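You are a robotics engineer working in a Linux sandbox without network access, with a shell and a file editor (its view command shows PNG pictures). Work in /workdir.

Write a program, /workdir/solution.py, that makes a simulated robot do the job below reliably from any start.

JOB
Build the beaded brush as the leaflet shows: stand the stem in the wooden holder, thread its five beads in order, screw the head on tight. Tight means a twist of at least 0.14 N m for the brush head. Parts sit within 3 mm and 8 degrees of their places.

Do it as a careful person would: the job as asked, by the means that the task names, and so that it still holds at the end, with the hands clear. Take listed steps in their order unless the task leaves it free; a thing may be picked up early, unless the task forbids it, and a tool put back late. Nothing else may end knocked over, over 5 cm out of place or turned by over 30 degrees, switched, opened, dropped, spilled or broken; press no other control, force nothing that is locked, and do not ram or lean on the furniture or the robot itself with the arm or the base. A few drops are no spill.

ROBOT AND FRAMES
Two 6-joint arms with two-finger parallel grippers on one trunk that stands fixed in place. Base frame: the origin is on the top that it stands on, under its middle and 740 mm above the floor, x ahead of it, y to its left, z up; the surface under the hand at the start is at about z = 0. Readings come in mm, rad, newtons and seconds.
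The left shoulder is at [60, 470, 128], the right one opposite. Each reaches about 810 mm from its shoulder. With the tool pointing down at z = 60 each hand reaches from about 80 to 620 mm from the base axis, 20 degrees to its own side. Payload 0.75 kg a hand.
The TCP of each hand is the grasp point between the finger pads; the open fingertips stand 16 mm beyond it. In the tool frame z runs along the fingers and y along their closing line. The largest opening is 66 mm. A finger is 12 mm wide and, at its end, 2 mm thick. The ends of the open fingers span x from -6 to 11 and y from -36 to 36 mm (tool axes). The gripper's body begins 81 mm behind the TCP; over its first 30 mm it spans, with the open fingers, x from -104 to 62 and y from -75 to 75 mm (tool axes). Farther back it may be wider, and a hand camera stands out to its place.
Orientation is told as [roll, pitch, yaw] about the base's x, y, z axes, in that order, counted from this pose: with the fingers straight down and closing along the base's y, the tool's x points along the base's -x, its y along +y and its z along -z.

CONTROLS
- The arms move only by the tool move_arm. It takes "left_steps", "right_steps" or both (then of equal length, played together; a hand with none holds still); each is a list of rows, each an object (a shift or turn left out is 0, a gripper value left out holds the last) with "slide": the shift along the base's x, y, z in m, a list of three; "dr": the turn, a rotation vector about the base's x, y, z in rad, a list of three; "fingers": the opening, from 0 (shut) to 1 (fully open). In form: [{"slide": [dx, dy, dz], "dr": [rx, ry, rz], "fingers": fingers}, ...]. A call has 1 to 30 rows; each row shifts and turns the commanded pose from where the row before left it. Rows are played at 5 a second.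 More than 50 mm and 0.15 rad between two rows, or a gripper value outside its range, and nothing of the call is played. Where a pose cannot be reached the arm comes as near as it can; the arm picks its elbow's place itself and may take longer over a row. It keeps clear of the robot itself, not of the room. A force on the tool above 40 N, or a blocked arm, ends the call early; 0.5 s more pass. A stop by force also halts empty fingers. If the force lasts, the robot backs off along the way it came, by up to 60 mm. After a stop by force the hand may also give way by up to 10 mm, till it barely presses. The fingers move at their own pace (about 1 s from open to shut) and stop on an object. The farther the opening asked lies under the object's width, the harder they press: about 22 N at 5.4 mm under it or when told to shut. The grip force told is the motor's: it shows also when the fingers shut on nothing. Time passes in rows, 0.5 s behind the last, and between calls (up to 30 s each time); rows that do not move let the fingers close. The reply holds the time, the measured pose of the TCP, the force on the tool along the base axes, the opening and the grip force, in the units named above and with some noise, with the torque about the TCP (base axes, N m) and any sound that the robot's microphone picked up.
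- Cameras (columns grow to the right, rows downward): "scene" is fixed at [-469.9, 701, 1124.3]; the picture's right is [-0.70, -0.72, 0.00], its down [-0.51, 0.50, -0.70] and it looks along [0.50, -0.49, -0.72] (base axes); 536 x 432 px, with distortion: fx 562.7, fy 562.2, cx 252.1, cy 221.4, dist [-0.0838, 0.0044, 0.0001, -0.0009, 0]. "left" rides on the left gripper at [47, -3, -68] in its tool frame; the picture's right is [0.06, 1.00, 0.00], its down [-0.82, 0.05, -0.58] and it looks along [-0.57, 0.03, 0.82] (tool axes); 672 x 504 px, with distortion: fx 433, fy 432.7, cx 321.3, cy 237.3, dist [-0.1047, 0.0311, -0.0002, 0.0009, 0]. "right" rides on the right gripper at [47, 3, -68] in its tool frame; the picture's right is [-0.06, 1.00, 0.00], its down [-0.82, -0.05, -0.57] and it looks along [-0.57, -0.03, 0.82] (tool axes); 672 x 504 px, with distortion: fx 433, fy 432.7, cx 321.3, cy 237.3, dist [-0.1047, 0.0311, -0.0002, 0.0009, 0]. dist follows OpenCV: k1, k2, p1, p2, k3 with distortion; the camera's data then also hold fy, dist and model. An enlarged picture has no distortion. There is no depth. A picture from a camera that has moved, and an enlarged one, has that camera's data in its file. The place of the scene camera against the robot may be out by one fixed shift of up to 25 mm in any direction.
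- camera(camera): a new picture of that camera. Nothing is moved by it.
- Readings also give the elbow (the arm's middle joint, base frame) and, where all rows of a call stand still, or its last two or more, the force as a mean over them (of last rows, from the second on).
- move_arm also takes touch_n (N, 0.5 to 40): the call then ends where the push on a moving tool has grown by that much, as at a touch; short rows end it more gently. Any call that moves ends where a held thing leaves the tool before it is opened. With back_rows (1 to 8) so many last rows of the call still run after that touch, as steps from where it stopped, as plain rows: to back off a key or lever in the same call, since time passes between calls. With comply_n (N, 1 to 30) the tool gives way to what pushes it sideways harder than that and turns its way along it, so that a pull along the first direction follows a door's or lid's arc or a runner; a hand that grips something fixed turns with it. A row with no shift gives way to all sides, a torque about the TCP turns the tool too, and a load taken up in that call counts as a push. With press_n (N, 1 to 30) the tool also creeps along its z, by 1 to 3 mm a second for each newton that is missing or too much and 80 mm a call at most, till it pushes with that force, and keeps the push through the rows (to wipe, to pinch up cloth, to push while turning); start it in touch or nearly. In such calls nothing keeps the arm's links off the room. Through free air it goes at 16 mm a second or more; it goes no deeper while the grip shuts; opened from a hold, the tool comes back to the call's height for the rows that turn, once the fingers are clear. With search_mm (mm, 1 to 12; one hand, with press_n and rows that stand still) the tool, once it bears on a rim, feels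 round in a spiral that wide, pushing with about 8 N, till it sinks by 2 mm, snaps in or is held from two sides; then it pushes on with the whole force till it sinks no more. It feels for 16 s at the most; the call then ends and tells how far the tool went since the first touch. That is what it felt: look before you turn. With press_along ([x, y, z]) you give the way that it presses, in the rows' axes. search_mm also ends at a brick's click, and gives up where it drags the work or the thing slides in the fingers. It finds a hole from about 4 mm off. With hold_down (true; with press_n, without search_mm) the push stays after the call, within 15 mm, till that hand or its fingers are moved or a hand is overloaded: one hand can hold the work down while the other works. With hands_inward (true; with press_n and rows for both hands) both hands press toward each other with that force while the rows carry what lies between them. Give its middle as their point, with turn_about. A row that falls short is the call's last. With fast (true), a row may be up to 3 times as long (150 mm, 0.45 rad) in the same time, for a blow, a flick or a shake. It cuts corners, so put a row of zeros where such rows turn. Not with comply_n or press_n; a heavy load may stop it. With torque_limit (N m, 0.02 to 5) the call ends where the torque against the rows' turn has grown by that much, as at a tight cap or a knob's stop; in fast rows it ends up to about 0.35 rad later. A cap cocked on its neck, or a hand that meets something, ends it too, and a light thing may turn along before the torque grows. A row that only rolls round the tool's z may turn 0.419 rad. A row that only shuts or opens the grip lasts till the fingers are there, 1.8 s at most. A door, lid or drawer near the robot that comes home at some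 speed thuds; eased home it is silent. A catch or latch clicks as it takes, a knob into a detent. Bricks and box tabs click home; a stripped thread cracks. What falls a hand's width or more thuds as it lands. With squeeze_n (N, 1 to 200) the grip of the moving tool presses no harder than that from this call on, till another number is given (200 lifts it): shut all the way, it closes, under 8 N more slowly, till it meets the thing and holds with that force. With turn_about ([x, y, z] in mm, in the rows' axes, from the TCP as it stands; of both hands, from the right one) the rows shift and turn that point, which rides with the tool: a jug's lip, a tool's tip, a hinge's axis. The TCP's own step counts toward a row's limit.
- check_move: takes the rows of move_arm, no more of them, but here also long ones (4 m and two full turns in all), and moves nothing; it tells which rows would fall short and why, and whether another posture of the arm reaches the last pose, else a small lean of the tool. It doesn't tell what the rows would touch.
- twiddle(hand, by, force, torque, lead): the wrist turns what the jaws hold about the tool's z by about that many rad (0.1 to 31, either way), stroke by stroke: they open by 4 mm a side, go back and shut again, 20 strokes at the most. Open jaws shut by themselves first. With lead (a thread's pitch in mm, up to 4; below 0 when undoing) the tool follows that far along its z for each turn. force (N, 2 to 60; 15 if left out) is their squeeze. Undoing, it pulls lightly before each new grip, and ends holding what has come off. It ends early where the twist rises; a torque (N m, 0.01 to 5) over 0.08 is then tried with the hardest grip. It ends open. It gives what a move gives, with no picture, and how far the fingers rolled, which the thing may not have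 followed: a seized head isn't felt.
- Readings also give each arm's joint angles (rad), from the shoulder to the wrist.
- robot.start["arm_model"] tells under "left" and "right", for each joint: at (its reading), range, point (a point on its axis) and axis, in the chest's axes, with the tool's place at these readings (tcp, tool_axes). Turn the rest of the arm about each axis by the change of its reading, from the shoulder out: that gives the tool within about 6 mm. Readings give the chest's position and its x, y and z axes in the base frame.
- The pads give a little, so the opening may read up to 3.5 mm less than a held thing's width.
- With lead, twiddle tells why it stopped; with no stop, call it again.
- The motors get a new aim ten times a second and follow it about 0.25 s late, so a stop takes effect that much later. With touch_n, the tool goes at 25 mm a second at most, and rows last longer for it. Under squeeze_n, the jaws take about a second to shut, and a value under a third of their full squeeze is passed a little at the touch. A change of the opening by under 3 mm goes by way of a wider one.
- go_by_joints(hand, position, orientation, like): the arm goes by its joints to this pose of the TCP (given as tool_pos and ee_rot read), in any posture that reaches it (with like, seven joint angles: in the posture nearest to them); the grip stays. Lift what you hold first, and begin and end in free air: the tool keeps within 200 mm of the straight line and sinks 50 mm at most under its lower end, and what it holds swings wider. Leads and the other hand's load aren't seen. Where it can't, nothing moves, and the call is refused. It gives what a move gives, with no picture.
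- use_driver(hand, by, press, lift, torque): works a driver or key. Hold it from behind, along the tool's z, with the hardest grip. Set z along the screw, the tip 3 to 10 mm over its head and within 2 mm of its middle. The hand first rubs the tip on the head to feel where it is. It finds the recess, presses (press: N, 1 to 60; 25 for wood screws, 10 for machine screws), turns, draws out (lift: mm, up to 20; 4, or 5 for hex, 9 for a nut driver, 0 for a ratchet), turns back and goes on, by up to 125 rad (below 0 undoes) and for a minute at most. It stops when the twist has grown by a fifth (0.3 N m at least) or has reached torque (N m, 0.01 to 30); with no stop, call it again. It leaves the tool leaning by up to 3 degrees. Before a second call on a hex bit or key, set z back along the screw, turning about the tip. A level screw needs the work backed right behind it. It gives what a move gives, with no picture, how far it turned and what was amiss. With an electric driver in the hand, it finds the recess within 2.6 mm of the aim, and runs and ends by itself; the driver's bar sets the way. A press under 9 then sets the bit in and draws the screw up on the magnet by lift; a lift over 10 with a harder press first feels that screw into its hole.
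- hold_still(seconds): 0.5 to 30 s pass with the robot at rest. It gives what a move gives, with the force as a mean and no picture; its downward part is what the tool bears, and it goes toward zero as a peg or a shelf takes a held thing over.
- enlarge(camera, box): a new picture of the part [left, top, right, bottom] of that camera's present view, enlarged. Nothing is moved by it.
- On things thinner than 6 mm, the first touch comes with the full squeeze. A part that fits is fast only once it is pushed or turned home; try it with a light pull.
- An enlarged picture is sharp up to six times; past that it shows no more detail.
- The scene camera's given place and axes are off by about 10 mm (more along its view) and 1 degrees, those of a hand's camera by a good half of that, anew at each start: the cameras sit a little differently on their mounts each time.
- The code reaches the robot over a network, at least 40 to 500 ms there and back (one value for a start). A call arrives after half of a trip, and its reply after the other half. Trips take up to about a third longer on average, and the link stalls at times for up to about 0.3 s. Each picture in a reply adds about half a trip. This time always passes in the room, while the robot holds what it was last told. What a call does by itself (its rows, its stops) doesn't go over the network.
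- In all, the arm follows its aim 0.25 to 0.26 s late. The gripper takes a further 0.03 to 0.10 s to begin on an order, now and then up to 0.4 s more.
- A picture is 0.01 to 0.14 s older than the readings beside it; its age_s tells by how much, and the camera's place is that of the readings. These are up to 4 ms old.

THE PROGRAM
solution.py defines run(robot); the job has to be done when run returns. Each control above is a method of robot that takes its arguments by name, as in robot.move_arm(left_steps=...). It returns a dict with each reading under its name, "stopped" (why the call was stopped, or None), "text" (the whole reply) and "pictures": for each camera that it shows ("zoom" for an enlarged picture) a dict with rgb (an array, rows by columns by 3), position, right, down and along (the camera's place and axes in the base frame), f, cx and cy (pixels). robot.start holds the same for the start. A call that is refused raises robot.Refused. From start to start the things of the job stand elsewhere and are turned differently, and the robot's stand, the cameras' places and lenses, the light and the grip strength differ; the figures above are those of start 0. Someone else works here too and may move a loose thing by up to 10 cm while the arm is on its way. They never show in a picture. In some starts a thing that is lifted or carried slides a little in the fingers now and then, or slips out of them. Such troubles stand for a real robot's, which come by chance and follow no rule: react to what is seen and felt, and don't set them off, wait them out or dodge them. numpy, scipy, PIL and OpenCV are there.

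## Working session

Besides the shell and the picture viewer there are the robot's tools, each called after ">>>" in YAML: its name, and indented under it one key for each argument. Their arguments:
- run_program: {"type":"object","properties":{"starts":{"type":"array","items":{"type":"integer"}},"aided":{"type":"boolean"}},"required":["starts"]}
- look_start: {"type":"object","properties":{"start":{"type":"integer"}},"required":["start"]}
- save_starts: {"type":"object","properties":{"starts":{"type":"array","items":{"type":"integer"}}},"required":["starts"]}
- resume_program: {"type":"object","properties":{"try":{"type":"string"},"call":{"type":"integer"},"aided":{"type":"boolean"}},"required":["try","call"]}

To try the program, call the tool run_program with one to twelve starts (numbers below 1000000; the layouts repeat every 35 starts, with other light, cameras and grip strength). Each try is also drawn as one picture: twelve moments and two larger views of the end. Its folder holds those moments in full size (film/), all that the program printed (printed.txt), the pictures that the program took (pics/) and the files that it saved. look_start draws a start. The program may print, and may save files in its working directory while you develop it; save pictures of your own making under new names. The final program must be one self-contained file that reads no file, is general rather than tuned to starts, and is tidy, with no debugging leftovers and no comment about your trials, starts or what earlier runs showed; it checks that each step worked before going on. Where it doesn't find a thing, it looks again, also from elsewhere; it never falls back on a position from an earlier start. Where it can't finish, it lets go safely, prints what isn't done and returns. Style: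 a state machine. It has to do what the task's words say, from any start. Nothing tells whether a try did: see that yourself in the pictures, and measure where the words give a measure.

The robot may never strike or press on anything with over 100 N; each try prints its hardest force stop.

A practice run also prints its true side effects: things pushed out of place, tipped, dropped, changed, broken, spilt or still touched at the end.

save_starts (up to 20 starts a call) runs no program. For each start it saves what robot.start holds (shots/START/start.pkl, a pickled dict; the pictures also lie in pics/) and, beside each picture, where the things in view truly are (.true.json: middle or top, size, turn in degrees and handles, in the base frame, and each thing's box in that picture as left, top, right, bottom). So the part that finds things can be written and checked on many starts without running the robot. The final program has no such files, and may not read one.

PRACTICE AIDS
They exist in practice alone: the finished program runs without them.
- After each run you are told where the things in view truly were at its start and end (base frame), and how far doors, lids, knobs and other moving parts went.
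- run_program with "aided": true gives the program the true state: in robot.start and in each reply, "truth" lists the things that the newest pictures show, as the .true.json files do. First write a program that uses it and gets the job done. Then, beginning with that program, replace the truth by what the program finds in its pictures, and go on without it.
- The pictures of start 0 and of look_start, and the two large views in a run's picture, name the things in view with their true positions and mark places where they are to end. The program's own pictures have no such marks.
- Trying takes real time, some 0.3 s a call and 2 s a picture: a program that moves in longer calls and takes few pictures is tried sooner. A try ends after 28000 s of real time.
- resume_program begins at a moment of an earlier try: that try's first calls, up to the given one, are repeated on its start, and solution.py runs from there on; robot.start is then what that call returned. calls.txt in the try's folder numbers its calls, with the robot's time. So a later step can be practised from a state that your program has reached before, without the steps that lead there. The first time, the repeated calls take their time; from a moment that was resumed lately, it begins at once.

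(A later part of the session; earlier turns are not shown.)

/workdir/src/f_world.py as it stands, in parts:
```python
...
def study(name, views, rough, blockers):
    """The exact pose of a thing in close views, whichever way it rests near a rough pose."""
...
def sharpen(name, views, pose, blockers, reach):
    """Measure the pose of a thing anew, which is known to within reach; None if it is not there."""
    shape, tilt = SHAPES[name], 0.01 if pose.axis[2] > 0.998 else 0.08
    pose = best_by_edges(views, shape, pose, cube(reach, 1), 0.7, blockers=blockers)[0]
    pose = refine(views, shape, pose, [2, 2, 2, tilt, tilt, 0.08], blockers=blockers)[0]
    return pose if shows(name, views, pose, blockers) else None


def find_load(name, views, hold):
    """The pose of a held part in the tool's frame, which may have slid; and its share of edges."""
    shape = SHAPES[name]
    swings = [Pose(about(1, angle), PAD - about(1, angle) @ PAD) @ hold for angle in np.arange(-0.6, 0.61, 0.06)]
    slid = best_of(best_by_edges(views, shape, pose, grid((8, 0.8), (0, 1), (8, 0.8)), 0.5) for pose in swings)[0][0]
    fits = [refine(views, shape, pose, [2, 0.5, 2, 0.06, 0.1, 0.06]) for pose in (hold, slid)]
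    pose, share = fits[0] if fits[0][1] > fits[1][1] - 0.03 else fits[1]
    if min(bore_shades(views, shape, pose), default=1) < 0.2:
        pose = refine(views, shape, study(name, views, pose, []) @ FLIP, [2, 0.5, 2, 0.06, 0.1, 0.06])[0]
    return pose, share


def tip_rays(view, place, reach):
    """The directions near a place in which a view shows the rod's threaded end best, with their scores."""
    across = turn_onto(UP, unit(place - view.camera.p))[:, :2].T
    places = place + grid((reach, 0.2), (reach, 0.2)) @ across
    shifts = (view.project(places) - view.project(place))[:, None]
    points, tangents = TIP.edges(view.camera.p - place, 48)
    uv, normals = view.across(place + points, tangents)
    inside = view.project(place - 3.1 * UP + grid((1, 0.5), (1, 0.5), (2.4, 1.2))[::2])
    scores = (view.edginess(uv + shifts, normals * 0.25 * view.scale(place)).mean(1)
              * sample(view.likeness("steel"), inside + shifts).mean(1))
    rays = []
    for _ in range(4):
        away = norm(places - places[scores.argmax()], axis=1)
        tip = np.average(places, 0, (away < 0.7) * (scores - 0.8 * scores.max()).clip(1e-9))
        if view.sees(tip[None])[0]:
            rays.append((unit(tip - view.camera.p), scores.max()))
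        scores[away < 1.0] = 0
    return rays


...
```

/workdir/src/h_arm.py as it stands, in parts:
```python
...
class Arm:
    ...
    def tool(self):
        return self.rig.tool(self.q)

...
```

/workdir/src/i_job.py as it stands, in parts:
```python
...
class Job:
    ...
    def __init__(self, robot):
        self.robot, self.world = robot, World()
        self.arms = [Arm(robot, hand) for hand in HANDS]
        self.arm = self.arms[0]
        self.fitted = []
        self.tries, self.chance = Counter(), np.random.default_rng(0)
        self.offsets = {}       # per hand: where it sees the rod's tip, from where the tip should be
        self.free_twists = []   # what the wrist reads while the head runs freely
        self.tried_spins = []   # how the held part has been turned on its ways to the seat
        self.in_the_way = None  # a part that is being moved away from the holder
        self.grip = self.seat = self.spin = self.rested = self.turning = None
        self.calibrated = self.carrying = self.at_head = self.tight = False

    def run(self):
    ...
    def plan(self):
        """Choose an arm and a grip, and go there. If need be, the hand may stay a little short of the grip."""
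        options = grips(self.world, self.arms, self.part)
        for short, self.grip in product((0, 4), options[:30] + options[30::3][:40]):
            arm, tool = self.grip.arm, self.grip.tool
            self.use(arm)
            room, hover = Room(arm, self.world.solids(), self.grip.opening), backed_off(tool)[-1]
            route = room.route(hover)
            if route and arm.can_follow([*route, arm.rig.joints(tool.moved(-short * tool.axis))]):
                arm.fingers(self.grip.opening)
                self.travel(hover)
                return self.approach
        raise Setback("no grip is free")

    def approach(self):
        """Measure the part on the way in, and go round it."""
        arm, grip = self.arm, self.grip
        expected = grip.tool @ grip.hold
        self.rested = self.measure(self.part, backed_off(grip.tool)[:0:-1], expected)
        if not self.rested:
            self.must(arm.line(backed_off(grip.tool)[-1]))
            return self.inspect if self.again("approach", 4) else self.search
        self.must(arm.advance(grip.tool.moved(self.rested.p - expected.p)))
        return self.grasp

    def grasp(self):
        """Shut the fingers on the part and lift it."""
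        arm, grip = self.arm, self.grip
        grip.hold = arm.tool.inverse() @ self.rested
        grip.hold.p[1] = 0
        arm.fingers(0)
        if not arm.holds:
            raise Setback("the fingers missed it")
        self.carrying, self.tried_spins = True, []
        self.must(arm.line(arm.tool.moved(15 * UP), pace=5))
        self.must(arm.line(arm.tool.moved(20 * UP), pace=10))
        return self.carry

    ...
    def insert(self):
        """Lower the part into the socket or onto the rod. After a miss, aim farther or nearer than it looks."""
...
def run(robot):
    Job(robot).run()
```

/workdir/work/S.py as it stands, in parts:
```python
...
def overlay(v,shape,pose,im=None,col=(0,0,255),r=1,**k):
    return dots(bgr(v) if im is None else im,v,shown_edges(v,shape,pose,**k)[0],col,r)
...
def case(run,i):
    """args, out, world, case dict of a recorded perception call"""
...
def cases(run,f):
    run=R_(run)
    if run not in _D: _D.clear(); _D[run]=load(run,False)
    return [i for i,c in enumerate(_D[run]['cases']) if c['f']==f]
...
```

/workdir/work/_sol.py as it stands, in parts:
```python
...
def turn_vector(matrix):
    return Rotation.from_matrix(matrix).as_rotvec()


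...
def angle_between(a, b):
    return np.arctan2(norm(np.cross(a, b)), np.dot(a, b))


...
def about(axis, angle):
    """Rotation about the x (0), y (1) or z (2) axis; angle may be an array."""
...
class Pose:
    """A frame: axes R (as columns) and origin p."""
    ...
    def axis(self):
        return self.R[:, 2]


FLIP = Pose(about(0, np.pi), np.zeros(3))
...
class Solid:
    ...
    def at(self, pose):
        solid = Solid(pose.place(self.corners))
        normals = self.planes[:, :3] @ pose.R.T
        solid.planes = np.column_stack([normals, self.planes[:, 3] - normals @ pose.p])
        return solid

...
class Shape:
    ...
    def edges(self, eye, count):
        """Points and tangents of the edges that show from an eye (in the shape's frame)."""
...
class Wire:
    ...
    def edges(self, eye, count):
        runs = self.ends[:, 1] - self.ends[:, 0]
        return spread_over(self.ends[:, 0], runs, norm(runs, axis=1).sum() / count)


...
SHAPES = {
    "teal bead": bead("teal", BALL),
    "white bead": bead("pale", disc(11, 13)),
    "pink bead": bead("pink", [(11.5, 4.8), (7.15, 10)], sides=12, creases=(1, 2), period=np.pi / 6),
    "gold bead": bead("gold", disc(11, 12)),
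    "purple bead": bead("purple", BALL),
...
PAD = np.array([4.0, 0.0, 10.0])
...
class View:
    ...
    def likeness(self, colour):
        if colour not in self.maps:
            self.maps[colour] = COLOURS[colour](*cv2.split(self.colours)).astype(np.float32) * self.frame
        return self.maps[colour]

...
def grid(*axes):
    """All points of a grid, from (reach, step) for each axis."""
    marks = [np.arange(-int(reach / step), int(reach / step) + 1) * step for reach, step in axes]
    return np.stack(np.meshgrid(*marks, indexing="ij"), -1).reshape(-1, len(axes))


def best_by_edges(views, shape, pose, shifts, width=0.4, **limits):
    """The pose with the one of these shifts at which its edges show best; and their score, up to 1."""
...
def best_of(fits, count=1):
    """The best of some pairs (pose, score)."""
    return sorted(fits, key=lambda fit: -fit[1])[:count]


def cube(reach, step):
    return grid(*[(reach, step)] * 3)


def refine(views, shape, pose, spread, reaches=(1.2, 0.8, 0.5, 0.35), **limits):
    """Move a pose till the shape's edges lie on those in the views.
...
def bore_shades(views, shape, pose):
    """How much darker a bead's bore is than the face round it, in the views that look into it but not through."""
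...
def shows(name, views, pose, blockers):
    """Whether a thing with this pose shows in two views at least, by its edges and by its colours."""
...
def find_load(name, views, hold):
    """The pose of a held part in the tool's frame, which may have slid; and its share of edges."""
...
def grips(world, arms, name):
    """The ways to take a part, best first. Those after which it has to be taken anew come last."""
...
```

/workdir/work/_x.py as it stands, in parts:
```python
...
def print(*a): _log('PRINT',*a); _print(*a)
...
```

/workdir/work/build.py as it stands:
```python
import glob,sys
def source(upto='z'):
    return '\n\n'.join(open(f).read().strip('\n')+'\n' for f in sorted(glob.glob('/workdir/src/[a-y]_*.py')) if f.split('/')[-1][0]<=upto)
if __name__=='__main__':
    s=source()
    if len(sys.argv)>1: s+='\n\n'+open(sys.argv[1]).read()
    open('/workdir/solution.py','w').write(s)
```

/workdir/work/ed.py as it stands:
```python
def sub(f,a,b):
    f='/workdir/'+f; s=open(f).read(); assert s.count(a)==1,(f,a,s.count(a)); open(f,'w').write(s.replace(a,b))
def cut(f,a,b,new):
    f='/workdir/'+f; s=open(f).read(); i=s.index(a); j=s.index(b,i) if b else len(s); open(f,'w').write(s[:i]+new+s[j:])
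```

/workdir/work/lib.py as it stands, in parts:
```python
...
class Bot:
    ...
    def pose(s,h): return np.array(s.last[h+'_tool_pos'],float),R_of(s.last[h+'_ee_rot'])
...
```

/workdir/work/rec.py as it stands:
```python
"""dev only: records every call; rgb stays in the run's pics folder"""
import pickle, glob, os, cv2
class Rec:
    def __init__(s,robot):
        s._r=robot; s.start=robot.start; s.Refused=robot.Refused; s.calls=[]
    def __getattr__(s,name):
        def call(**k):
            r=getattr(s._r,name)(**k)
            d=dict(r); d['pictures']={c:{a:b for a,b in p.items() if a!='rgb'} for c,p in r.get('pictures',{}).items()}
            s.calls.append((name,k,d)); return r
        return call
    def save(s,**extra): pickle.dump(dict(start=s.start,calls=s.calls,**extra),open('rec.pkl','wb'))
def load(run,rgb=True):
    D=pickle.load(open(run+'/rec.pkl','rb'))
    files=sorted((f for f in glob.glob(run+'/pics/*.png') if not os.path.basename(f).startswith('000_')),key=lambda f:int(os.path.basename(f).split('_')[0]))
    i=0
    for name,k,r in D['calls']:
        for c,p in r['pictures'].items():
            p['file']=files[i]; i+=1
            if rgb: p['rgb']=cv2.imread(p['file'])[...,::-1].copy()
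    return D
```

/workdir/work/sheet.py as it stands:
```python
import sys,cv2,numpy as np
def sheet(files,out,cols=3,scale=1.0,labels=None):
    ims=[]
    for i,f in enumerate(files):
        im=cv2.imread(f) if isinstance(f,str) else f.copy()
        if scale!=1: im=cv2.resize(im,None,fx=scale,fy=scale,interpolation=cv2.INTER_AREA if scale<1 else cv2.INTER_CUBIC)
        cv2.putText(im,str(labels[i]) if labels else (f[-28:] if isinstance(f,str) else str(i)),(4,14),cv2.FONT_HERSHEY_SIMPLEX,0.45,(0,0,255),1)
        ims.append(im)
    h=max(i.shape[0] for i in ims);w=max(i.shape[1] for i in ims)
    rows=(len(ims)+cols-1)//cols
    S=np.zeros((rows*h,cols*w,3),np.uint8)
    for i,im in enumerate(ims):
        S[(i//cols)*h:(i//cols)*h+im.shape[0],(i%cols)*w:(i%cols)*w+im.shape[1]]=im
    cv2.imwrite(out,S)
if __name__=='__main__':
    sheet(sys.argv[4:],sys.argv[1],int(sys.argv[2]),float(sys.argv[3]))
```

>>> run_program:
  starts: [66,67,69,70,87,93]
  aided: true

```text
start 66: the program ran to its end; ended at 1098 s after 613 calls; force stops 0; side effects: none; picture: runs/033_start66/film.png
truly, at the start (base frame, mm): brush stem middle [205.0, -298.0, 68.0], turned -74.0 degrees; teal bead middle [115.0, -63.0, 9.0], turned -129.0 degrees; white bead middle [79.0, 43.0, 7.0], turned -150.0 degrees; pink bead middle [223.0, -173.0, 10.0], turned -26.0 degrees; gold bead middle [131.0, -125.0, 6.0], turned 20.0 degrees; purple bead middle [369.0, -138.0, 9.0], turned -57.0 degrees; brush head middle [166.0, -38.0, 35.0], turned 79.0 degrees; parts board middle [214.0, -327.0, 12.0], turned -74.0 degrees; orange bead middle [295.0, 160.0, 19.0], turned -90.0 degrees; black bead middle [245.0, 135.0, 17.0], turned -90.0 degrees; leaflet middle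 [533.0, -86.0, 133.0], turned -85.0 degrees
truly, at the end (base frame, mm): brush stem middle [280.0, -100.0, 72.0], turned -148.0 degrees; teal bead middle [279.0, -100.0, 55.0], turned -53.0 degrees; white bead middle [280.0, -100.0, 70.0], turned 87.0 degrees; pink bead middle [280.0, -101.0, 87.0], turned -151.0 degrees; gold bead middle [280.0, -101.0, 103.0], turned -91.0 degrees; purple bead middle [280.0, -101.0, 118.0], turned -122.0 degrees; brush head middle [280.0, -100.0, 161.0], turned 4.0 degrees; parts board middle [213.0, -327.0, 12.0], turned -74.0 degrees; orange bead middle [295.0, 160.0, 19.0], turned -90.0 degrees; black bead middle [245.0, 135.0, 17.0], turned -90.0 degrees
pink bead: looking again
The brush is built.

start 67: the program ran to its end; ended at 749 s after 580 calls; force stops 0; side effects: none; picture: runs/033_start67/film.png
truly, at the start (base frame, mm): brush stem middle [457.0, -211.0, 68.0], turned -118.0 degrees; teal bead middle [395.0, -105.0, 9.0], turned 43.0 degrees; white bead middle [312.0, -196.0, 7.0], turned -8.0 degrees; pink bead middle [479.0, -59.0, 10.0], turned 96.0 degrees; gold bead middle [162.0, -59.0, 6.0], turned 174.0 degrees; purple bead middle [424.0, 29.0, 9.0], turned 102.0 degrees; brush head middle [281.0, -145.0, 35.0], turned 34.0 degrees; parts board middle [443.0, -237.0, 12.0], turned -118.0 degrees; orange bead middle [345.0, 160.0, 19.0], turned -90.0 degrees; black bead middle [295.0, 135.0, 17.0], turned -90.0 degrees; parts board middle [320.0, 110.0, 9.0], turned -90.0 degrees
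truly, at the end (base frame, mm): brush stem middle [330.0, -100.0, 72.0], turned -153.0 degrees; teal bead middle [330.0, -101.0, 55.0], turned 90.0 degrees; white bead middle [330.0, -101.0, 70.0], turned -31.0 degrees; pink bead middle [330.0, -101.0, 87.0], turned 131.0 degrees; gold bead middle [330.0, -100.0, 103.0], turned 165.0 degrees; purple bead middle [330.0, -101.0, 118.0], turned 147.0 degrees; brush head middle [330.0, -100.0, 161.0], turned 0.0 degrees; parts board middle [442.0, -237.0, 12.0], turned -118.0 degrees; orange bead middle [345.0, 160.0, 19.0], turned -90.0 degrees; black bead middle [295.0, 135.0, 17.0], turned -90.0 degrees
The brush is built.

start 69: the program ran to its end; ended at 821 s after 572 calls; force stops 0; side effects: none; picture: runs/033_start69/film.png
truly, at the start (base frame, mm): brush stem middle [78.0, -215.0, 68.0], turned -72.0 degrees; teal bead middle [264.0, -64.0, 9.0], turned -85.0 degrees; white bead middle [295.0, -18.0, 7.0], turned -61.0 degrees; pink bead middle [84.0, -120.0, 10.0], turned -100.0 degrees; gold bead middle [76.0, 204.0, 6.0], turned 115.0 degrees; purple bead middle [301.0, 163.0, 9.0], turned 140.0 degrees; brush head middle [265.0, -216.0, 35.0], turned 160.0 degrees; parts board middle [170.0, 110.0, 9.0], turned -90.0 degrees; orange bead middle [195.0, 160.0, 19.0], turned -90.0 degrees; black bead middle [145.0, 135.0, 17.0], turned -90.0 degrees; leaflet middle [451.0, -198.0, 133.0], turned -88.0 degrees; parts board middle [87.0, -244.0, 12.0], turned -72.0 degrees
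truly, at the end (base frame, mm): brush stem middle [180.0, -100.0, 72.0], turned 27.0 degrees; teal bead middle [179.0, -100.0, 55.0], turned -34.0 degrees; white bead middle [180.0, -100.0, 70.0], turned -126.0 degrees; pink bead middle [180.0, -100.0, 87.0], turned -110.0 degrees; gold bead middle [180.0, -100.0, 103.0], turned 69.0 degrees; purple bead middle [180.0, -101.0, 118.0], turned 147.0 degrees; brush head middle [180.0, -100.0, 161.0], turned 170.0 degrees; parts board middle [87.0, -244.0, 12.0], turned -72.0 degrees; leaflet middle [451.0, -198.0, 133.0], turned -88.0 degrees; orange bead middle [195.0, 160.0, 19.0], turned -90.0 degrees; black bead middle [145.0, 135.0, 17.0], turned -90.0 degrees
The brush is built.

start 70: the program ran to its end; ended at 1210 s after 688 calls; force stops 0; side effects: none; picture: runs/033_start70/film.png
truly, at the start (base frame, mm): brush stem middle [240.0, -150.0, 68.0], turned -80.0 degrees; teal bead middle [246.0, -65.0, 9.0], turned 41.0 degrees; white bead middle [50.0, 209.0, 7.0], turned 92.0 degrees; gold bead middle [143.0, -29.0, 11.0], turned -158.0 degrees; brush head middle [174.0, -338.0, 35.0], turned 41.0 degrees; leaflet middle [449.0, -47.0, 133.0], turned -83.0 degrees; parts board middle [246.0, -180.0, 12.0], turned -80.0 degrees; parts board middle [170.0, 160.0, 9.0], turned -90.0 degrees; orange bead middle [195.0, 210.0, 19.0], turned -90.0 degrees; black bead middle [145.0, 185.0, 17.0], turned -90.0 degrees
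truly, at the end (base frame, mm): brush stem middle [180.0, -50.0, 72.0], turned 28.0 degrees; teal bead middle [180.0, -51.0, 55.0], turned 57.0 degrees; white bead middle [180.0, -50.0, 70.0], turned 44.0 degrees; pink bead middle [180.0, -50.0, 87.0], turned 101.0 degrees; gold bead middle [180.0, -50.0, 103.0], turned -94.0 degrees; purple bead middle [180.0, -50.0, 118.0], turned 179.0 degrees; brush head middle [180.0, -50.0, 161.0], turned 137.0 degrees; orange bead middle [195.0, 210.0, 19.0], turned -90.0 degrees; parts board middle [244.0, -181.0, 12.0], turned -79.0 degrees; black bead middle [145.0, 185.0, 17.0], turned -90.0 degrees; parts board middle [170.0, 160.0, 9.0], turned -90.0 degrees
The brush is built.

start 87: the program ran to its end; ended at 903 s after 574 calls; force stops 0; side effects: none; picture: runs/033_start87/film.png
truly, at the start (base frame, mm): brush stem middle [296.0, -217.0, 68.0], turned -87.0 degrees; teal bead middle [209.0, -230.0, 9.0], turned -31.0 degrees; white bead middle [153.0, -91.0, 7.0], turned -16.0 degrees; pink bead middle [317.0, -146.0, 11.0], turned 97.0 degrees; gold bead middle [187.0, -24.0, 6.0], turned 120.0 degrees; purple bead middle [163.0, 166.0, 9.0], turned -19.0 degrees; brush head middle [301.0, -406.0, 35.0], turned -131.0 degrees; parts board middle [297.0, -247.0, 12.0], turned -87.0 degrees; orange bead middle [295.0, 160.0, 19.0], turned -90.0 degrees; black bead middle [245.0, 135.0, 17.0], turned -90.0 degrees; parts board middle [270.0, 110.0, 9.0], turned -90.0 degrees
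truly, at the end (base frame, mm): brush stem middle [280.0, -100.0, 72.0], turned 88.0 degrees; teal bead middle [280.0, -101.0, 55.0], turned 131.0 degrees; white bead middle [280.0, -100.0, 70.0], turned 14.0 degrees; pink bead middle [280.0, -101.0, 87.0], turned 102.0 degrees; gold bead middle [280.0, -101.0, 103.0], turned 162.0 degrees; purple bead middle [280.0, -101.0, 118.0], turned 37.0 degrees; brush head middle [280.0, -100.0, 161.0], turned -113.0 degrees; parts board middle [297.0, -247.0, 12.0], turned -87.0 degrees; orange bead middle [295.0, 160.0, 19.0], turned -90.0 degrees; black bead middle [245.0, 135.0, 17.0], turned -90.0 degrees
The brush is built.

start 93: the program ran to its end; ended at 891 s after 586 calls; force stops 0; side effects: none; picture: runs/033_start93/film.png
truly, at the start (base frame, mm): brush stem middle [236.0, -270.0, 68.0], turned -69.0 degrees; teal bead middle [142.0, 2.0, 9.0], turned -103.0 degrees; white bead middle [341.0, -99.0, 7.0], turned -95.0 degrees; pink bead middle [294.0, -4.0, 10.0], turned -84.0 degrees; gold bead middle [165.0, 221.0, 6.0], turned 67.0 degrees; purple bead middle [334.0, -159.0, 9.0], turned -91.0 degrees; brush head middle [134.0, -294.0, 15.0], turned -76.0 degrees; parts board middle [270.0, 110.0, 9.0], turned -90.0 degrees; black bead middle [245.0, 135.0, 17.0], turned -90.0 degrees; orange bead middle [295.0, 160.0, 19.0], turned -90.0 degrees; leaflet middle [518.0, -42.0, 133.0], turned -83.0 degrees; parts board middle [247.0, -298.0, 12.0], turned -69.0 degrees
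truly, at the end (base frame, mm): brush stem middle [280.0, -100.0, 72.0], turned -32.0 degrees; teal bead middle [280.0, -101.0, 55.0], turned 14.0 degrees; white bead middle [280.0, -101.0, 70.0], turned 164.0 degrees; pink bead middle [280.0, -101.0, 87.0], turned -98.0 degrees; gold bead middle [280.0, -101.0, 103.0], turned 171.0 degrees; purple bead middle [280.0, -101.0, 118.0], turned 153.0 degrees; brush head middle [280.0, -100.0, 161.0], turned 102.0 degrees; parts board middle [246.0, -299.0, 12.0], turned -68.0 degrees; orange bead middle [295.0, 160.0, 19.0], turned -90.0 degrees; black bead middle [245.0, 135.0, 17.0], turned -90.0 degrees
The brush is built.
```

```bash
cd /workdir; python3 work/an.py '033*' | cut -c1-200;  grep -A16 'INSPECT \[pink' runs/033_start66/log.txt | cut -c1-200 | head -40; grep -A60 '^MAKE_ROOM' runs/033_start70/log.txt | cut -c1-200 | head -40
```

```text
== 033_start66
   pink bead right c250 | recognise #29 pink bead NONE
   pink bead right c260 | PRINT pink bead: looking again
   gold bead right c408 | find_load #46 d[ 1.  -0.1  1.1] turn [ 1.4 -2.   0.1] share 0.42
== 033_start67
   white bead right c241 | find_load #30 d[ 1.8  0.5 -3.3] turn [  2.3  -1.8 163.2] share 0.64
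   head right c492 | find_load #62 d[ 6.9  0.3 -5.2] turn [ 1.  -6.2 -0.2] share 0.28
   head right c492 | find_load #63 d[ 3.8 -0.1  9.8] turn [ 0.8 -0.5 -0.2] share 0.43
== 033_start69
== 033_start70
   gold bead right c68 | sharpen #5 gold bead NONE
   gold bead right c88 | sharpen #8 gold bead NONE
   gold bead right c108 | sharpen #11 gold bead NONE
   gold bead right c128 | sharpen #14 gold bead NONE
   gold bead right c162 | SET_DOWN [gold bead right] call 162 t 22
   stem right c208 | find_load #22 d[ 3.2 -0.   6.3] turn [ 0.3 -2.1 -0.2] share 0.56
== 033_start87
== 033_start93
   teal bead left c163 | lower False 20:0.4/-6 15:1.3/5 9:0.8/5 8:1.1/4 4:1.0/1 2:1.4/5 -1:0.7/2 -2:0.3/5 -4:0.2/5 -7:0.4/4 -7:0.4/1 -7:0.3/-1 -10:0.3/-0 -16:0.3/4 -23:0.5/5 -30:1.9/5 -37:0.3/5 -
INSPECT [pink bead right] call 250 t 20
    recognise #29 pink bead NONE
    truth [283.0, -239.0, 10.0] tilt 0 yaw -24.0 open 65.6 twist -0.01
SEARCH [pink bead right] call 260 t 24
PRINT pink bead: looking again
    take_stock #30 missing []
INSPECT [pink bead left] call 306 t 27
    recognise #31 pink bead [ 281.8 -240.8   12.3] tilt 0 yaw -8 edges 0.48
    truth [283.0, -239.0, 10.0] tilt 0 yaw -24.0 open 65.6 twist -0.02
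PLAN [pink bead right] call 318 t 30
    grips #32 92 right slant 0.40 open 41
APPROACH [pink bead right] call 322 t 30
    sharpen #33 pink bead d[ 1.1 -0.1  2.8] tilt 0 edges 0.59
    truth [283.0, -239.0, 10.0] tilt 0 yaw -24.0 open 40.6 twist -0.01
GRASP [pink bead right] call 332 t 31
CARRY [pink bead right] call 335 t 31
    find_load #34 d[ 0.5 -0.  -0.5] turn [-0.5  0.1 -0.2] share 0.64
    find_load #35 d[ 0.2 -0.  -0. ] turn [-0.   0.1 -0. ] share 0.69
ALIGN [pink bead right] call 339 t 31
    find_tip #36 d[-0.8  0.1  0.4]
INSERT [pink bead right] call 343 t 31
    find_load #37 d[ 0.  0. -0.] turn [-0.  0. -0.] share 0.70
    lower True 10:0.9/1 7:0.4/2 5:0.7/1 5:0.7/-2 5:1.0/-3 4:0.8/-0 2:0.3/4 0:1.4/5 -2:0.6/5 -4:1.3/4 -5:1.2/6 -7:0.0/5 -10:1.1/5 -16:0.7/5 -25:0.8/2 -31:1.4/6 -38:0.4/4 -44:0.8/6 -51:0.6/5 -54:0.3/5 -
MAKE_ROOM [stem right] call 52 t 7
    recognise #2 gold bead [142.9 -31.7   6. ] tilt 42 yaw 151 edges 0.70
    grips #3 0
PLAN [gold bead right] call 64 t 9
    grips #4 22 right slant 0.80 open 40
APPROACH [gold bead right] call 68 t 10
    sharpen #5 gold bead NONE
    truth [143.0, -29.0, 11.0] tilt 41 yaw -158.0 open 40.1 twist -0.02
INSPECT [gold bead right] call 73 t 11
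    recognise #6 gold bead [142.9 -32.6   6. ] tilt 42 yaw 150 edges 0.68
    truth [143.0, -29.0, 11.0] tilt 41 yaw -158.0 open 65.9 twist 0.04
PLAN [gold bead right] call 84 t 12
    grips #7 20 right slant 0.80 open 40
APPROACH [gold bead right] call 88 t 14
    sharpen #8 gold bead NONE
    truth [143.0, -29.0, 11.0] tilt 41 yaw -158.0 open 40.1 twist -0.02
INSPECT [gold bead right] call 93 t 14
    recognise #9 gold bead [143.7 -31.4   5.8] tilt 42 yaw 150 edges 0.69
    truth [143.0, -29.0, 11.0] tilt 41 yaw -158.0 open 65.9 twist 0.04
PLAN [gold bead right] call 104 t 15
    grips #10 20 right slant 0.80 open 40
APPROACH [gold bead right] call 108 t 16
    sharpen #11 gold bead NONE
    truth [143.0, -29.0, 11.0] tilt 41 yaw -158.0 open 40.1 twist -0.02
INSPECT [gold bead right] call 113 t 17
    recognise #12 gold bead [143.5 -32.4   5.9] tilt 43 yaw 150 edges 0.72
    truth [143.0, -29.0, 11.0] tilt 41 yaw -158.0 open 65.9 twist 0.08
PLAN [gold bead right] call 124 t 18
    grips #13 20 right slant 0.80 open 40
APPROACH [gold bead right] call 128 t 19
    sharpen #14 gold bead NONE
    truth [143.0, -29.0, 11.0] tilt 41 yaw -158.0 open 40.1 twist -0.06
INSPECT [gold bead right] call 133 t 19
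    recognise #15 gold bead [143.4 -32.2   6. ] tilt 41 yaw 150 edges 0.72
    truth [143.0, -29.0, 11.0] tilt 41 yaw -158.0 open 65.9 twist 0.06
PLAN [gold bead right] call 144 t 21
    grips #16 20 right slant -0.40 open 40
APPROACH [gold bead right] call 148 t 22
    sharpen #17 gold bead d[-0.4  0.2 -4.6] tilt 41 edges 0.78
    truth [143.0, -29.0, 11.0] tilt 41 yaw -158.0 open 40.1 twist 0.03
```

```bash
cd /workdir/work && export OMP_NUM_THREADS=1 OPENBLAS_NUM_THREADS=1; cat > t70.py <<'E'
from S import *
a,o,w,c=case(sys.argv[1],int(sys.argv[2])); name,views,pose,blockers,reach=a; shape=SHAPES[name]
tilt=0.01 if pose.axis[2] > 0.998 else 0.08
p1,s=best_by_edges(views, shape, pose, cube(reach, 1), 0.7, blockers=blockers)
p2,sh=refine(views, shape, p1, [2, 2, 2, tilt, tilt, 0.08], blockers=blockers)
print(p1.p-pose.p,s,p2.p-pose.p,sh,shows(name,views,p2,blockers),best_by_edges(views, shape, p2, cube(0, 1), 0.5, blockers=blockers)[1])
ims=[]
for v in views:
    im=overlay(v,shape,pose,col=(255,0,0),r=2); im=overlay(v,shape,p2,im,r=2,blockers=blockers); ims.append(im)
    for col in shape.skin: ims.append(cv2.cvtColor(np.uint8(255*v.likeness(col)),cv2.COLOR_GRAY2BGR))
sheet(ims,'o.png',len(shape.skin)+1,0.7)
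E
python3 t70.py 033_start70 5
```

```text
[-1.  0. -8.] 0.7142798915698587 [-1.36  0.14 -8.36] 0.3629454704062447 False 0.6712229378930713
```

View /workdir/work/o.png

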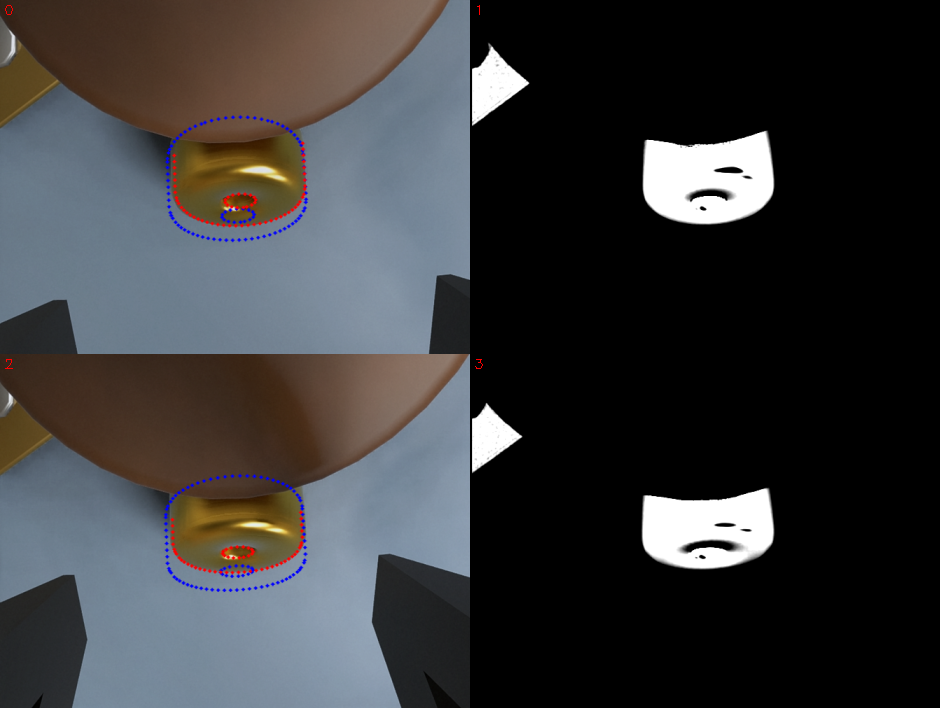

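```bash
cd /workdir/work && export OMP_NUM_THREADS=1 OPENBLAS_NUM_THREADS=1; grep -A24 'INSPECT \[head' ../runs/033_start67/log.txt | cut -c1-200; cat > t71.py <<'E'
from S import *
ims=[]
for i in sys.argv[2:]:
    a,o,w,c=case(sys.argv[1],int(i)); name,views,hold=a; shape=SHAPES[name]; v=views[0]
    p,sh=find_load(name,views,hold); print(p.p-hold.p,np.degrees(turn_vector(p.R@hold.R.T)),sh)
    im=overlay(v,shape,hold,col=(255,0,0),r=2); ims.append(overlay(v,shape,p,im,r=2))
sheet(ims,'o.png',2,0.9)
E
python3 t71.py 033_start67 62 63 65 66
```

```text
INSPECT [head right] call 463 t 36
    recognise #59 head [ 286.9 -143.7   33.5] tilt 0 yaw -96 edges 0.46
    truth [281.0, -145.0, 35.0] tilt 0 yaw 34.0 open 66.0 twist -0.01
PLAN [head right] call 473 t 37
    grips #60 340 right slant 0.40 open 45
APPROACH [head right] call 477 t 41
    sharpen #61 head d[ 0.7 -0.3 -1.6] tilt 0 edges 0.49
    truth [281.0, -145.0, 35.0] tilt 0 yaw 34.0 open 45.0 twist -0.01
GRASP [head right] call 489 t 41
CARRY [head right] call 492 t 41
    find_load #62 d[ 6.9  0.3 -5.2] turn [ 1.  -6.2 -0.2] share 0.28
    find_load #63 d[ 3.8 -0.1  9.8] turn [ 0.8 -0.5 -0.2] share 0.43
ALIGN [head right] call 496 t 42
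    find_tip #64 d[-1.2 -1.3  1.2]
INSERT [head right] call 500 t 42
    find_load #65 d[-0.  -0.   0.2] turn [ 0.2 -0.   0.3] share 0.45
    lower True 16:1.1/6 10:0.5/5 5:1.0/2 4:0.8/3 3:0.8/4 1:0.4/5 -1:0.1/5 -2:0.5/5 -4:0.6/5 -7:0.9/5
    find_load #66 d[-0.1  0.1  0.1] turn [ 0.1 -0.6  0.8] share 0.47
    truth [329.0, -101.0, 164.0] tilt 0 yaw 49.0 open 28.3 twist 0.01
RELEASE [head right] call 513 t 42
    sharpen #67 head d[ 1.4  1.5 -2.2] tilt 0 edges 0.52
    truth [330.0, -100.0, 163.0] tilt 0 yaw 49.0 open 45.3 twist -0.01
REACH_HEAD [head right] call 518 t 42
    sharpen #68 head d[ 0.8  1.  -0.2] tilt 1 edges 0.51
    truth [330.0, -100.0, 163.0] tilt 0 yaw 49.0 open 66.0 twist -0.03
[ 6.87  0.27 -5.25] [ 0.96 -6.25 -0.16] 0.2782655922739093
[ 3.77 -0.1   9.8 ] [ 0.78 -0.53 -0.16] 0.43294426407890824
[-0.04 -0.01  0.19] [ 0.25 -0.01  0.33] 0.4494203598566211
[-0.15  0.05  0.08] [ 0.06 -0.6   0.78] 0.46637959258566847
```

View /workdir/work/o.png

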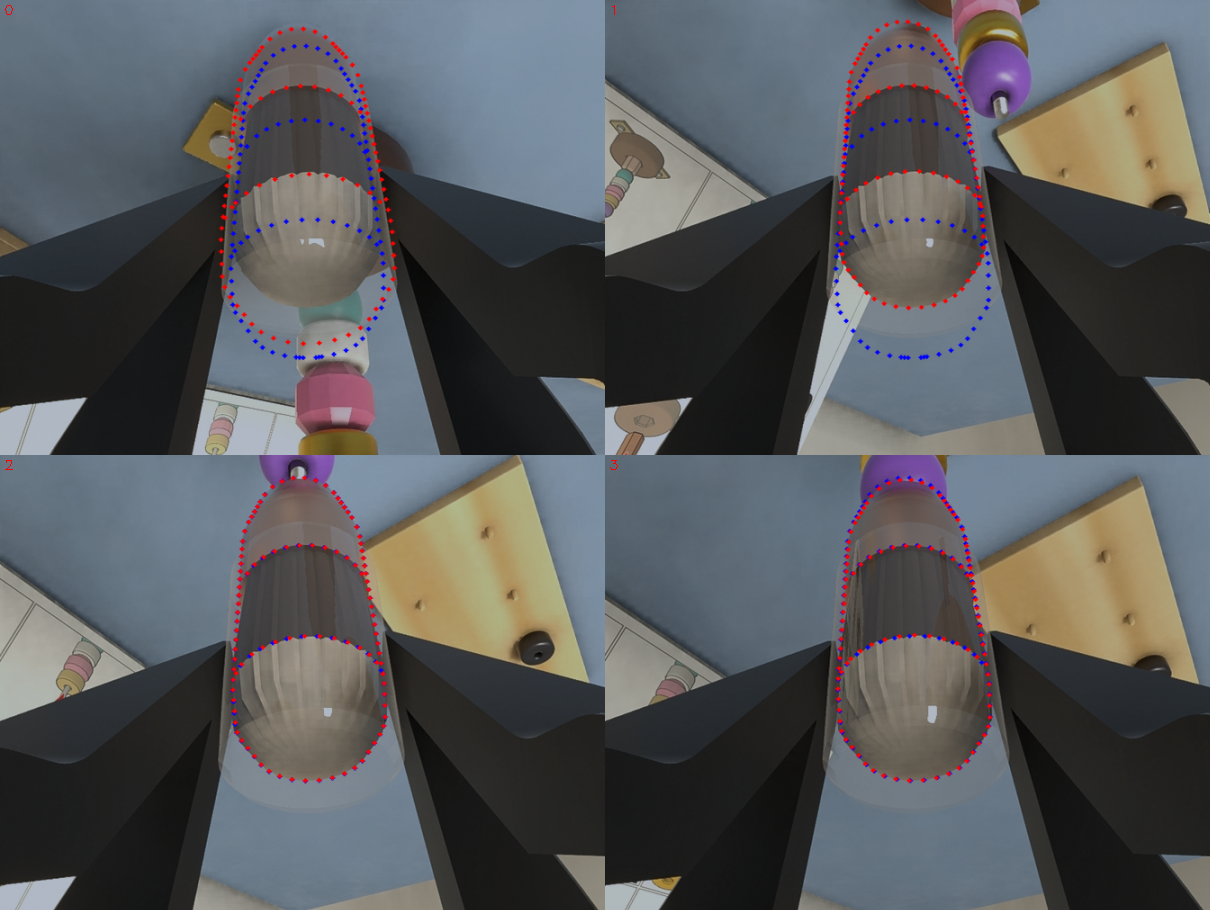

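```bash
cd /workdir && export OMP_NUM_THREADS=1 OPENBLAS_NUM_THREADS=1; cat > /tmp/e.py <<'E'
import sys; sys.path.insert(0,'/workdir/work')
from ed import *
f='src/f_world.py'
sub(f,'''    slid = best_of(best_by_edges(views, shape, pose, grid((8, 0.8), (0, 1), (8, 0.8)), 0.5) for pose in swings)[0][0]
    fits = [refine(views, shape, pose, [2, 0.5, 2, 0.06, 0.1, 0.06]) for pose in (hold, slid)]
    pose, share = fits[0] if fits[0][1] > fits[1][1] - 0.03 else fits[1]
    if min(bore_shades(views, shape, pose), default=1) < 0.2:
        pose = refine(views, shape, study(name, views, pose, []) @ FLIP, [2, 0.5, 2, 0.06, 0.1, 0.06])[0]
''','''    slides, spread = grid((10, 0.8), (0, 1), (14, 0.8)), [2, 0.5, 2, 0.06, 0.1, 0.06]
    slid = best_of((best_by_edges(views, shape, pose, slides, 0.5) for pose in swings), 4)
    fits = [refine(views, shape, hold, spread), *best_of(refine(views, shape, pose, spread) for pose, _ in slid)]
    pose, share = fits[0] if fits[0][1] > fits[1][1] - 0.03 else fits[1]
    if min(bore_shades(views, shape, pose), default=1) < 0.2:
        pose = refine(views, shape, study(name, views, pose, []) @ FLIP, spread)[0]
''')
sub(f,'''    pose = best_by_edges(views, shape, pose, cube(reach, 1), 0.7, blockers=blockers)[0]
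    pose = refine(views, shape, pose, [2, 2, 2, tilt, tilt, 0.08], blockers=blockers)[0]
    return''','''    rough = best_by_edges(views, shape, pose, cube(reach, 1), 0.7, blockers=blockers)[0]
    blockers = [solid.at(Pose(np.eye(3), rough.p - pose.p)) for solid in blockers]
    pose = refine(views, shape, rough, [2, 2, 2, tilt, tilt, 0.08], blockers=blockers)[0]
    return''')
f='src/i_job.py'
sub(f,'''        options = grips(self.world, self.arms, self.part)
''','''        options = sorted(grips(self.world, self.arms, self.part), key=lambda grip: sum(
            norm(turn_vector(grip.tool.R @ tried.tool.R.T)) < 0.4 for tried in self.tried_grips))
''')
sub(f,'''        arm, grip = self.arm, self.grip
        expected = grip.tool @ grip.hold
''','''        arm, grip = self.arm, self.grip
        self.tried_grips.append(grip)
        expected = grip.tool @ grip.hold
''')
sub(f,'''        self.carrying, self.tried_spins = True, []
''','''        self.carrying, self.tried_grips, self.tried_spins = True, [], []
''')
sub(f,'''        self.tried_spins = []   # how''','''        self.tried_grips = []   # the grips that have not got hold of the present part
        self.tried_spins = []   # how''')
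E
python3 /tmp/e.py; cd work; cat > t72.py <<'E'
from S import *
import multiprocessing as mp
def one(run):
    out=[]; n=0; t=time.time()
    for i in cases(run,'find_load'):
        a,o,w,c=case(run,i); p,sh=find_load(*a); n+=1
        d=norm(p.p-o[0].p); ang=np.degrees(angle_between(p.axis,o[0].axis))
        if d>0.8 or ang>3: out.append('%s %d %s d %.1f ang %.0f share %.2f -> %.2f slide %s'%(run[-11:],i,a[0],d,ang,o[1],sh,p.p-a[2].p))
    for i in cases(run,'sharpen'):
        a,o,w,c=case(run,i); p=sharpen(*a)
        if (p is None)!=(o is None) or p and norm(p.p-o.p)>0.4: out.append('%s %d sharpen %s %s %s'%(run[-11:],i,a[0],o and o.p,p and p.p))
    return '\n'.join(out+['%s %d cases %.0f s'%(run[-11:],n,time.time()-t)])
if __name__=='__main__':
    with mp.Pool(2) as p:
        for o in p.imap(one,[r for a in sys.argv[1:] for r in sorted(glob.glob('/workdir/runs/'+a))]): print(o,flush=True)
E
timeout 570 python3 t72.py '033*' '032*' '030*'
```

```text
033_start66 46 gold bead d 0.5 ang 5 share 0.42 -> 0.46 slide [ 1.03 -0.04  1.61]
033_start66 28 cases 12 s
033_start67 62 head d 15.5 ang 6 share 0.28 -> 0.36 slide [ 3.68 -0.15  9.93]
033_start67 28 cases 12 s
033_start69 60 head d 2.4 ang 38 share 0.41 -> 0.46 slide [1.14 0.66 0.96]
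033_start69 61 head d 4.0 ang 38 share 0.48 -> 0.52 slide [0.17 0.6  3.97]
033_start69 64 head d 7.8 ang 38 share 0.48 -> 0.58 slide [-0.96  0.36  7.72]
033_start69 28 cases 12 s
033_start70 18 gold bead d 0.3 ang 3 share 0.73 -> 0.76 slide [ 0.61 -0.03 -1.61]
033_start70 35 teal bead d 0.4 ang 6 share 0.56 -> 0.60 slide [-0.11 -0.02  0.39]
033_start70 5 sharpen gold bead None [142.65 -31.96   5.03]
033_start70 8 sharpen gold bead None [142.7  -32.15   5.31]
033_start70 11 sharpen gold bead None [143.05 -32.21   5.7 ]
033_start70 14 sharpen gold bead None [143.21 -32.52   6.21]
033_start70 29 cases 13 s
033_start87 62 head d 2.0 ang 36 share 0.39 -> 0.45 slide [-0.54  0.52  1.49]
033_start87 63 head d 6.1 ang 37 share 0.46 -> 0.58 slide [-0.47  0.61  6.04]
033_start87 65 head d 6.1 ang 36 share 0.46 -> 0.58 slide [-0.53  0.38  6.03]
033_start87 66 head d 6.5 ang 37 share 0.46 -> 0.59 slide [-0.63  0.4   6.43]
033_start87 28 cases 11 s
033_start93 28 cases 11 s
032_start53 28 cases 11 s
032_start57 28 cases 10 s
032_start59 28 cases 12 s
032_start60 60 head d 8.4 ang 39 share 0.44 -> 0.50 slide [-0.42  0.67  7.95]
032_start60 28 cases 11 s
032_start61 28 cases 11 s
032_start64 28 cases 11 s
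030_start44 59 head d 8.3 ang 37 share 0.44 -> 0.58 slide [-1.08  0.32  8.34]
030_start44 28 cases 13 s
030_start48 28 cases 12 s
030_start51 59 head d 5.3 ang 37 share 0.37 -> 0.60 slide [-0.54  0.19  5.41]
030_start51 60 head d 4.9 ang 37 share 0.47 -> 0.58 slide [-0.08  0.23  4.97]
030_start51 62 head d 4.8 ang 37 share 0.48 -> 0.54 slide [-0.13  0.22  4.8 ]
030_start51 63 head d 6.2 ang 36 share 0.47 -> 0.55 slide [-0.46  0.17  6.25]
030_start51 28 cases 13 s
030_start53 16 cases 9 s
030_start55 59 head d 5.2 ang 40 share 0.36 -> 0.45 slide [-0.31  0.26  5.06]
030_start55 28 cases 13 s
030_start56 4 sharpen stem [  99.74 -219.21   20.01] [ 100.1  -219.12   19.75]
030_start56 36 cases 14 s
```

```bash
cd /workdir && export OMP_NUM_THREADS=1 OPENBLAS_NUM_THREADS=1; cat > /tmp/e.py <<'E'
import sys; sys.path.insert(0,'/workdir/work')
from ed import *
f='src/f_world.py'
sub(f,'''    slid = best_of((best_by_edges(views, shape, pose, slides, 0.5) for pose in swings), 4)
    fits = [refine(views, shape, hold, spread), *best_of(refine(views, shape, pose, spread) for pose, _ in slid)]
''','''    slid = best_of(best_by_edges(views, shape, pose, slides, 0.5) for pose in swings)[0][0]
    fits = [refine(views, shape, pose, spread) for pose in (hold, slid)]
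''')
E
python3 /tmp/e.py; cd work; timeout 570 python3 t72.py '033*' '032*' '030*' '026*[05789]' '025*' | grep -v cases; cat > t73.py <<'E'
from S import *
for run,i in (('030_start51',59),('033_start67',62),('033_start87',63),('030_start55',59),('033_start69',60)):
    a,o,w,c=case(run,i); name,views,hold=a; shape=SHAPES[name]; slides=grid((10, 0.8), (0, 1), (14, 0.8))
    sw = [Pose(about(1, angle), PAD - about(1, angle) @ PAD) @ hold for angle in np.arange(-0.6, 0.61, 0.06)]
    print(run,np.array([best_by_edges(views, shape, pose, slides, 0.5)[1] for pose in sw]))
E
python3 t73.py
```

```text
033_start67 62 head d 15.5 ang 6 share 0.28 -> 0.36 slide [ 3.68 -0.15  9.93]
033_start70 5 sharpen gold bead None [142.65 -31.96   5.03]
033_start70 8 sharpen gold bead None [142.7  -32.15   5.31]
033_start70 11 sharpen gold bead None [143.05 -32.21   5.7 ]
033_start70 14 sharpen gold bead None [143.21 -32.52   6.21]
030_start56 4 sharpen stem [  99.74 -219.21   20.01] [ 100.1  -219.12   19.75]
026_start48 75 sharpen purple bead [230.79 -49.53 112.7 ] [231.77 -50.05 112.16]
026_start49 51 sharpen purple bead [201.87  52.39  12.61] [202.17  51.99  12.98]
025_start42 13 teal bead d 2.4 ang 51 share 0.46 -> 0.46 slide [ 0.86  0.14 -3.04]
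025_start42 14 teal bead d 2.4 ang 51 share 0.49 -> 0.49 slide [ 1.3  -0.07 -2.07]
025_start42 16 teal bead d 2.5 ang 50 share 0.48 -> 0.48 slide [ 1.23 -0.06 -2.  ]
030_start51 [0.42 0.36 0.33 0.35 0.35 0.37 0.33 0.37 0.39 0.38 0.43 0.34 0.31 0.3  0.3  0.29 0.27 0.26 0.26 0.24 0.25]
033_start67 [0.33 0.35 0.34 0.32 0.33 0.35 0.31 0.33 0.36 0.38 0.39 0.32 0.3  0.3  0.29 0.3  0.3  0.27 0.28 0.27 0.26]
033_start87 [0.42 0.37 0.37 0.38 0.38 0.38 0.38 0.38 0.4  0.45 0.53 0.4  0.36 0.37 0.35 0.34 0.32 0.33 0.33 0.33 0.31]
030_start55 [0.36 0.35 0.35 0.33 0.35 0.34 0.33 0.33 0.38 0.41 0.43 0.34 0.31 0.3  0.28 0.26 0.26 0.27 0.25 0.23 0.24]
033_start69 [0.37 0.35 0.34 0.35 0.36 0.35 0.35 0.33 0.37 0.39 0.45 0.34 0.32 0.31 0.3  0.28 0.28 0.27 0.25 0.26 0.26]
```

```bash
cd /workdir && export OMP_NUM_THREADS=1 OPENBLAS_NUM_THREADS=1; cat > /tmp/e.py <<'E'
import sys; sys.path.insert(0,'/workdir/work')
from ed import *
cut('src/f_world.py','def find_load(','def tip_rays','''def find_load(name, views, hold):
    """The pose of a held part in the tool's frame, which may have slid or swung; and its share of edges."""
    shape, spread, slides = SHAPES[name], [2, 0.5, 2, 0.06, 0.1, 0.06], grid((10, 0.8), (0, 1), (14, 0.8))

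    def likeliest(fits, cost):
        return max(fits, key=lambda fit: fit[1] - cost * angle_between(fit[0].axis, hold.axis))

    swings = [Pose(about(1, angle), PAD - about(1, angle) @ PAD) @ hold for angle in np.arange(-0.6, 0.61, 0.06)]
    slid = likeliest([best_by_edges(views, shape, pose, slides, 0.5) for pose in swings], 0.15)[0]
    stayed, moved = (refine(views, shape, pose, spread) for pose in (hold, slid))
    pose, share = likeliest([stayed, (moved[0], moved[1] - 0.03)], 0.3)
    if min(bore_shades(views, shape, pose), default=1) < 0.2:
        pose = refine(views, shape, study(name, views, pose, []) @ FLIP, spread)[0]
    return pose, share


''')
E
python3 /tmp/e.py; cd work; timeout 570 python3 t72.py '033*' '032*' '030*' '026*[05789]' '025*' '028*' '029*'| grep -v cases
```

```text
033_start66 46 gold bead d 1.0 ang 4 share 0.42 -> 0.42 slide [ 0.85 -0.04  2.07]
033_start67 62 head d 15.5 ang 6 share 0.28 -> 0.33 slide [ 3.68 -0.15  9.93]
033_start70 18 gold bead d 0.3 ang 3 share 0.73 -> 0.73 slide [ 0.61 -0.03 -1.61]
033_start70 5 sharpen gold bead None [142.65 -31.96   5.03]
033_start70 8 sharpen gold bead None [142.7  -32.15   5.31]
033_start70 11 sharpen gold bead None [143.05 -32.21   5.7 ]
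033_start70 14 sharpen gold bead None [143.21 -32.52   6.21]
030_start56 4 sharpen stem [  99.74 -219.21   20.01] [ 100.1  -219.12   19.75]
026_start45 45 gold bead d 0.8 ang 3 share 0.58 -> 0.51 slide [-0.15 -0.09  0.34]
026_start48 75 sharpen purple bead [230.79 -49.53 112.7 ] [231.77 -50.05 112.16]
026_start49 51 sharpen purple bead [201.87  52.39  12.61] [202.17  51.99  12.98]
025_start33 57 head d 5.3 ang 14 share 0.36 -> 0.33 slide [-1.08  0.54  0.19]
025_start42 13 teal bead d 2.4 ang 51 share 0.46 -> 0.46 slide [ 0.86  0.14 -3.04]
025_start42 14 teal bead d 2.4 ang 51 share 0.49 -> 0.49 slide [ 1.3  -0.07 -2.07]
025_start42 16 teal bead d 2.5 ang 50 share 0.48 -> 0.48 slide [ 1.23 -0.06 -2.  ]
028_start50 16 stem d 6.7 ang 4 share 0.18 -> 0.17 slide [ 6.28 -0.04 -1.28]
```

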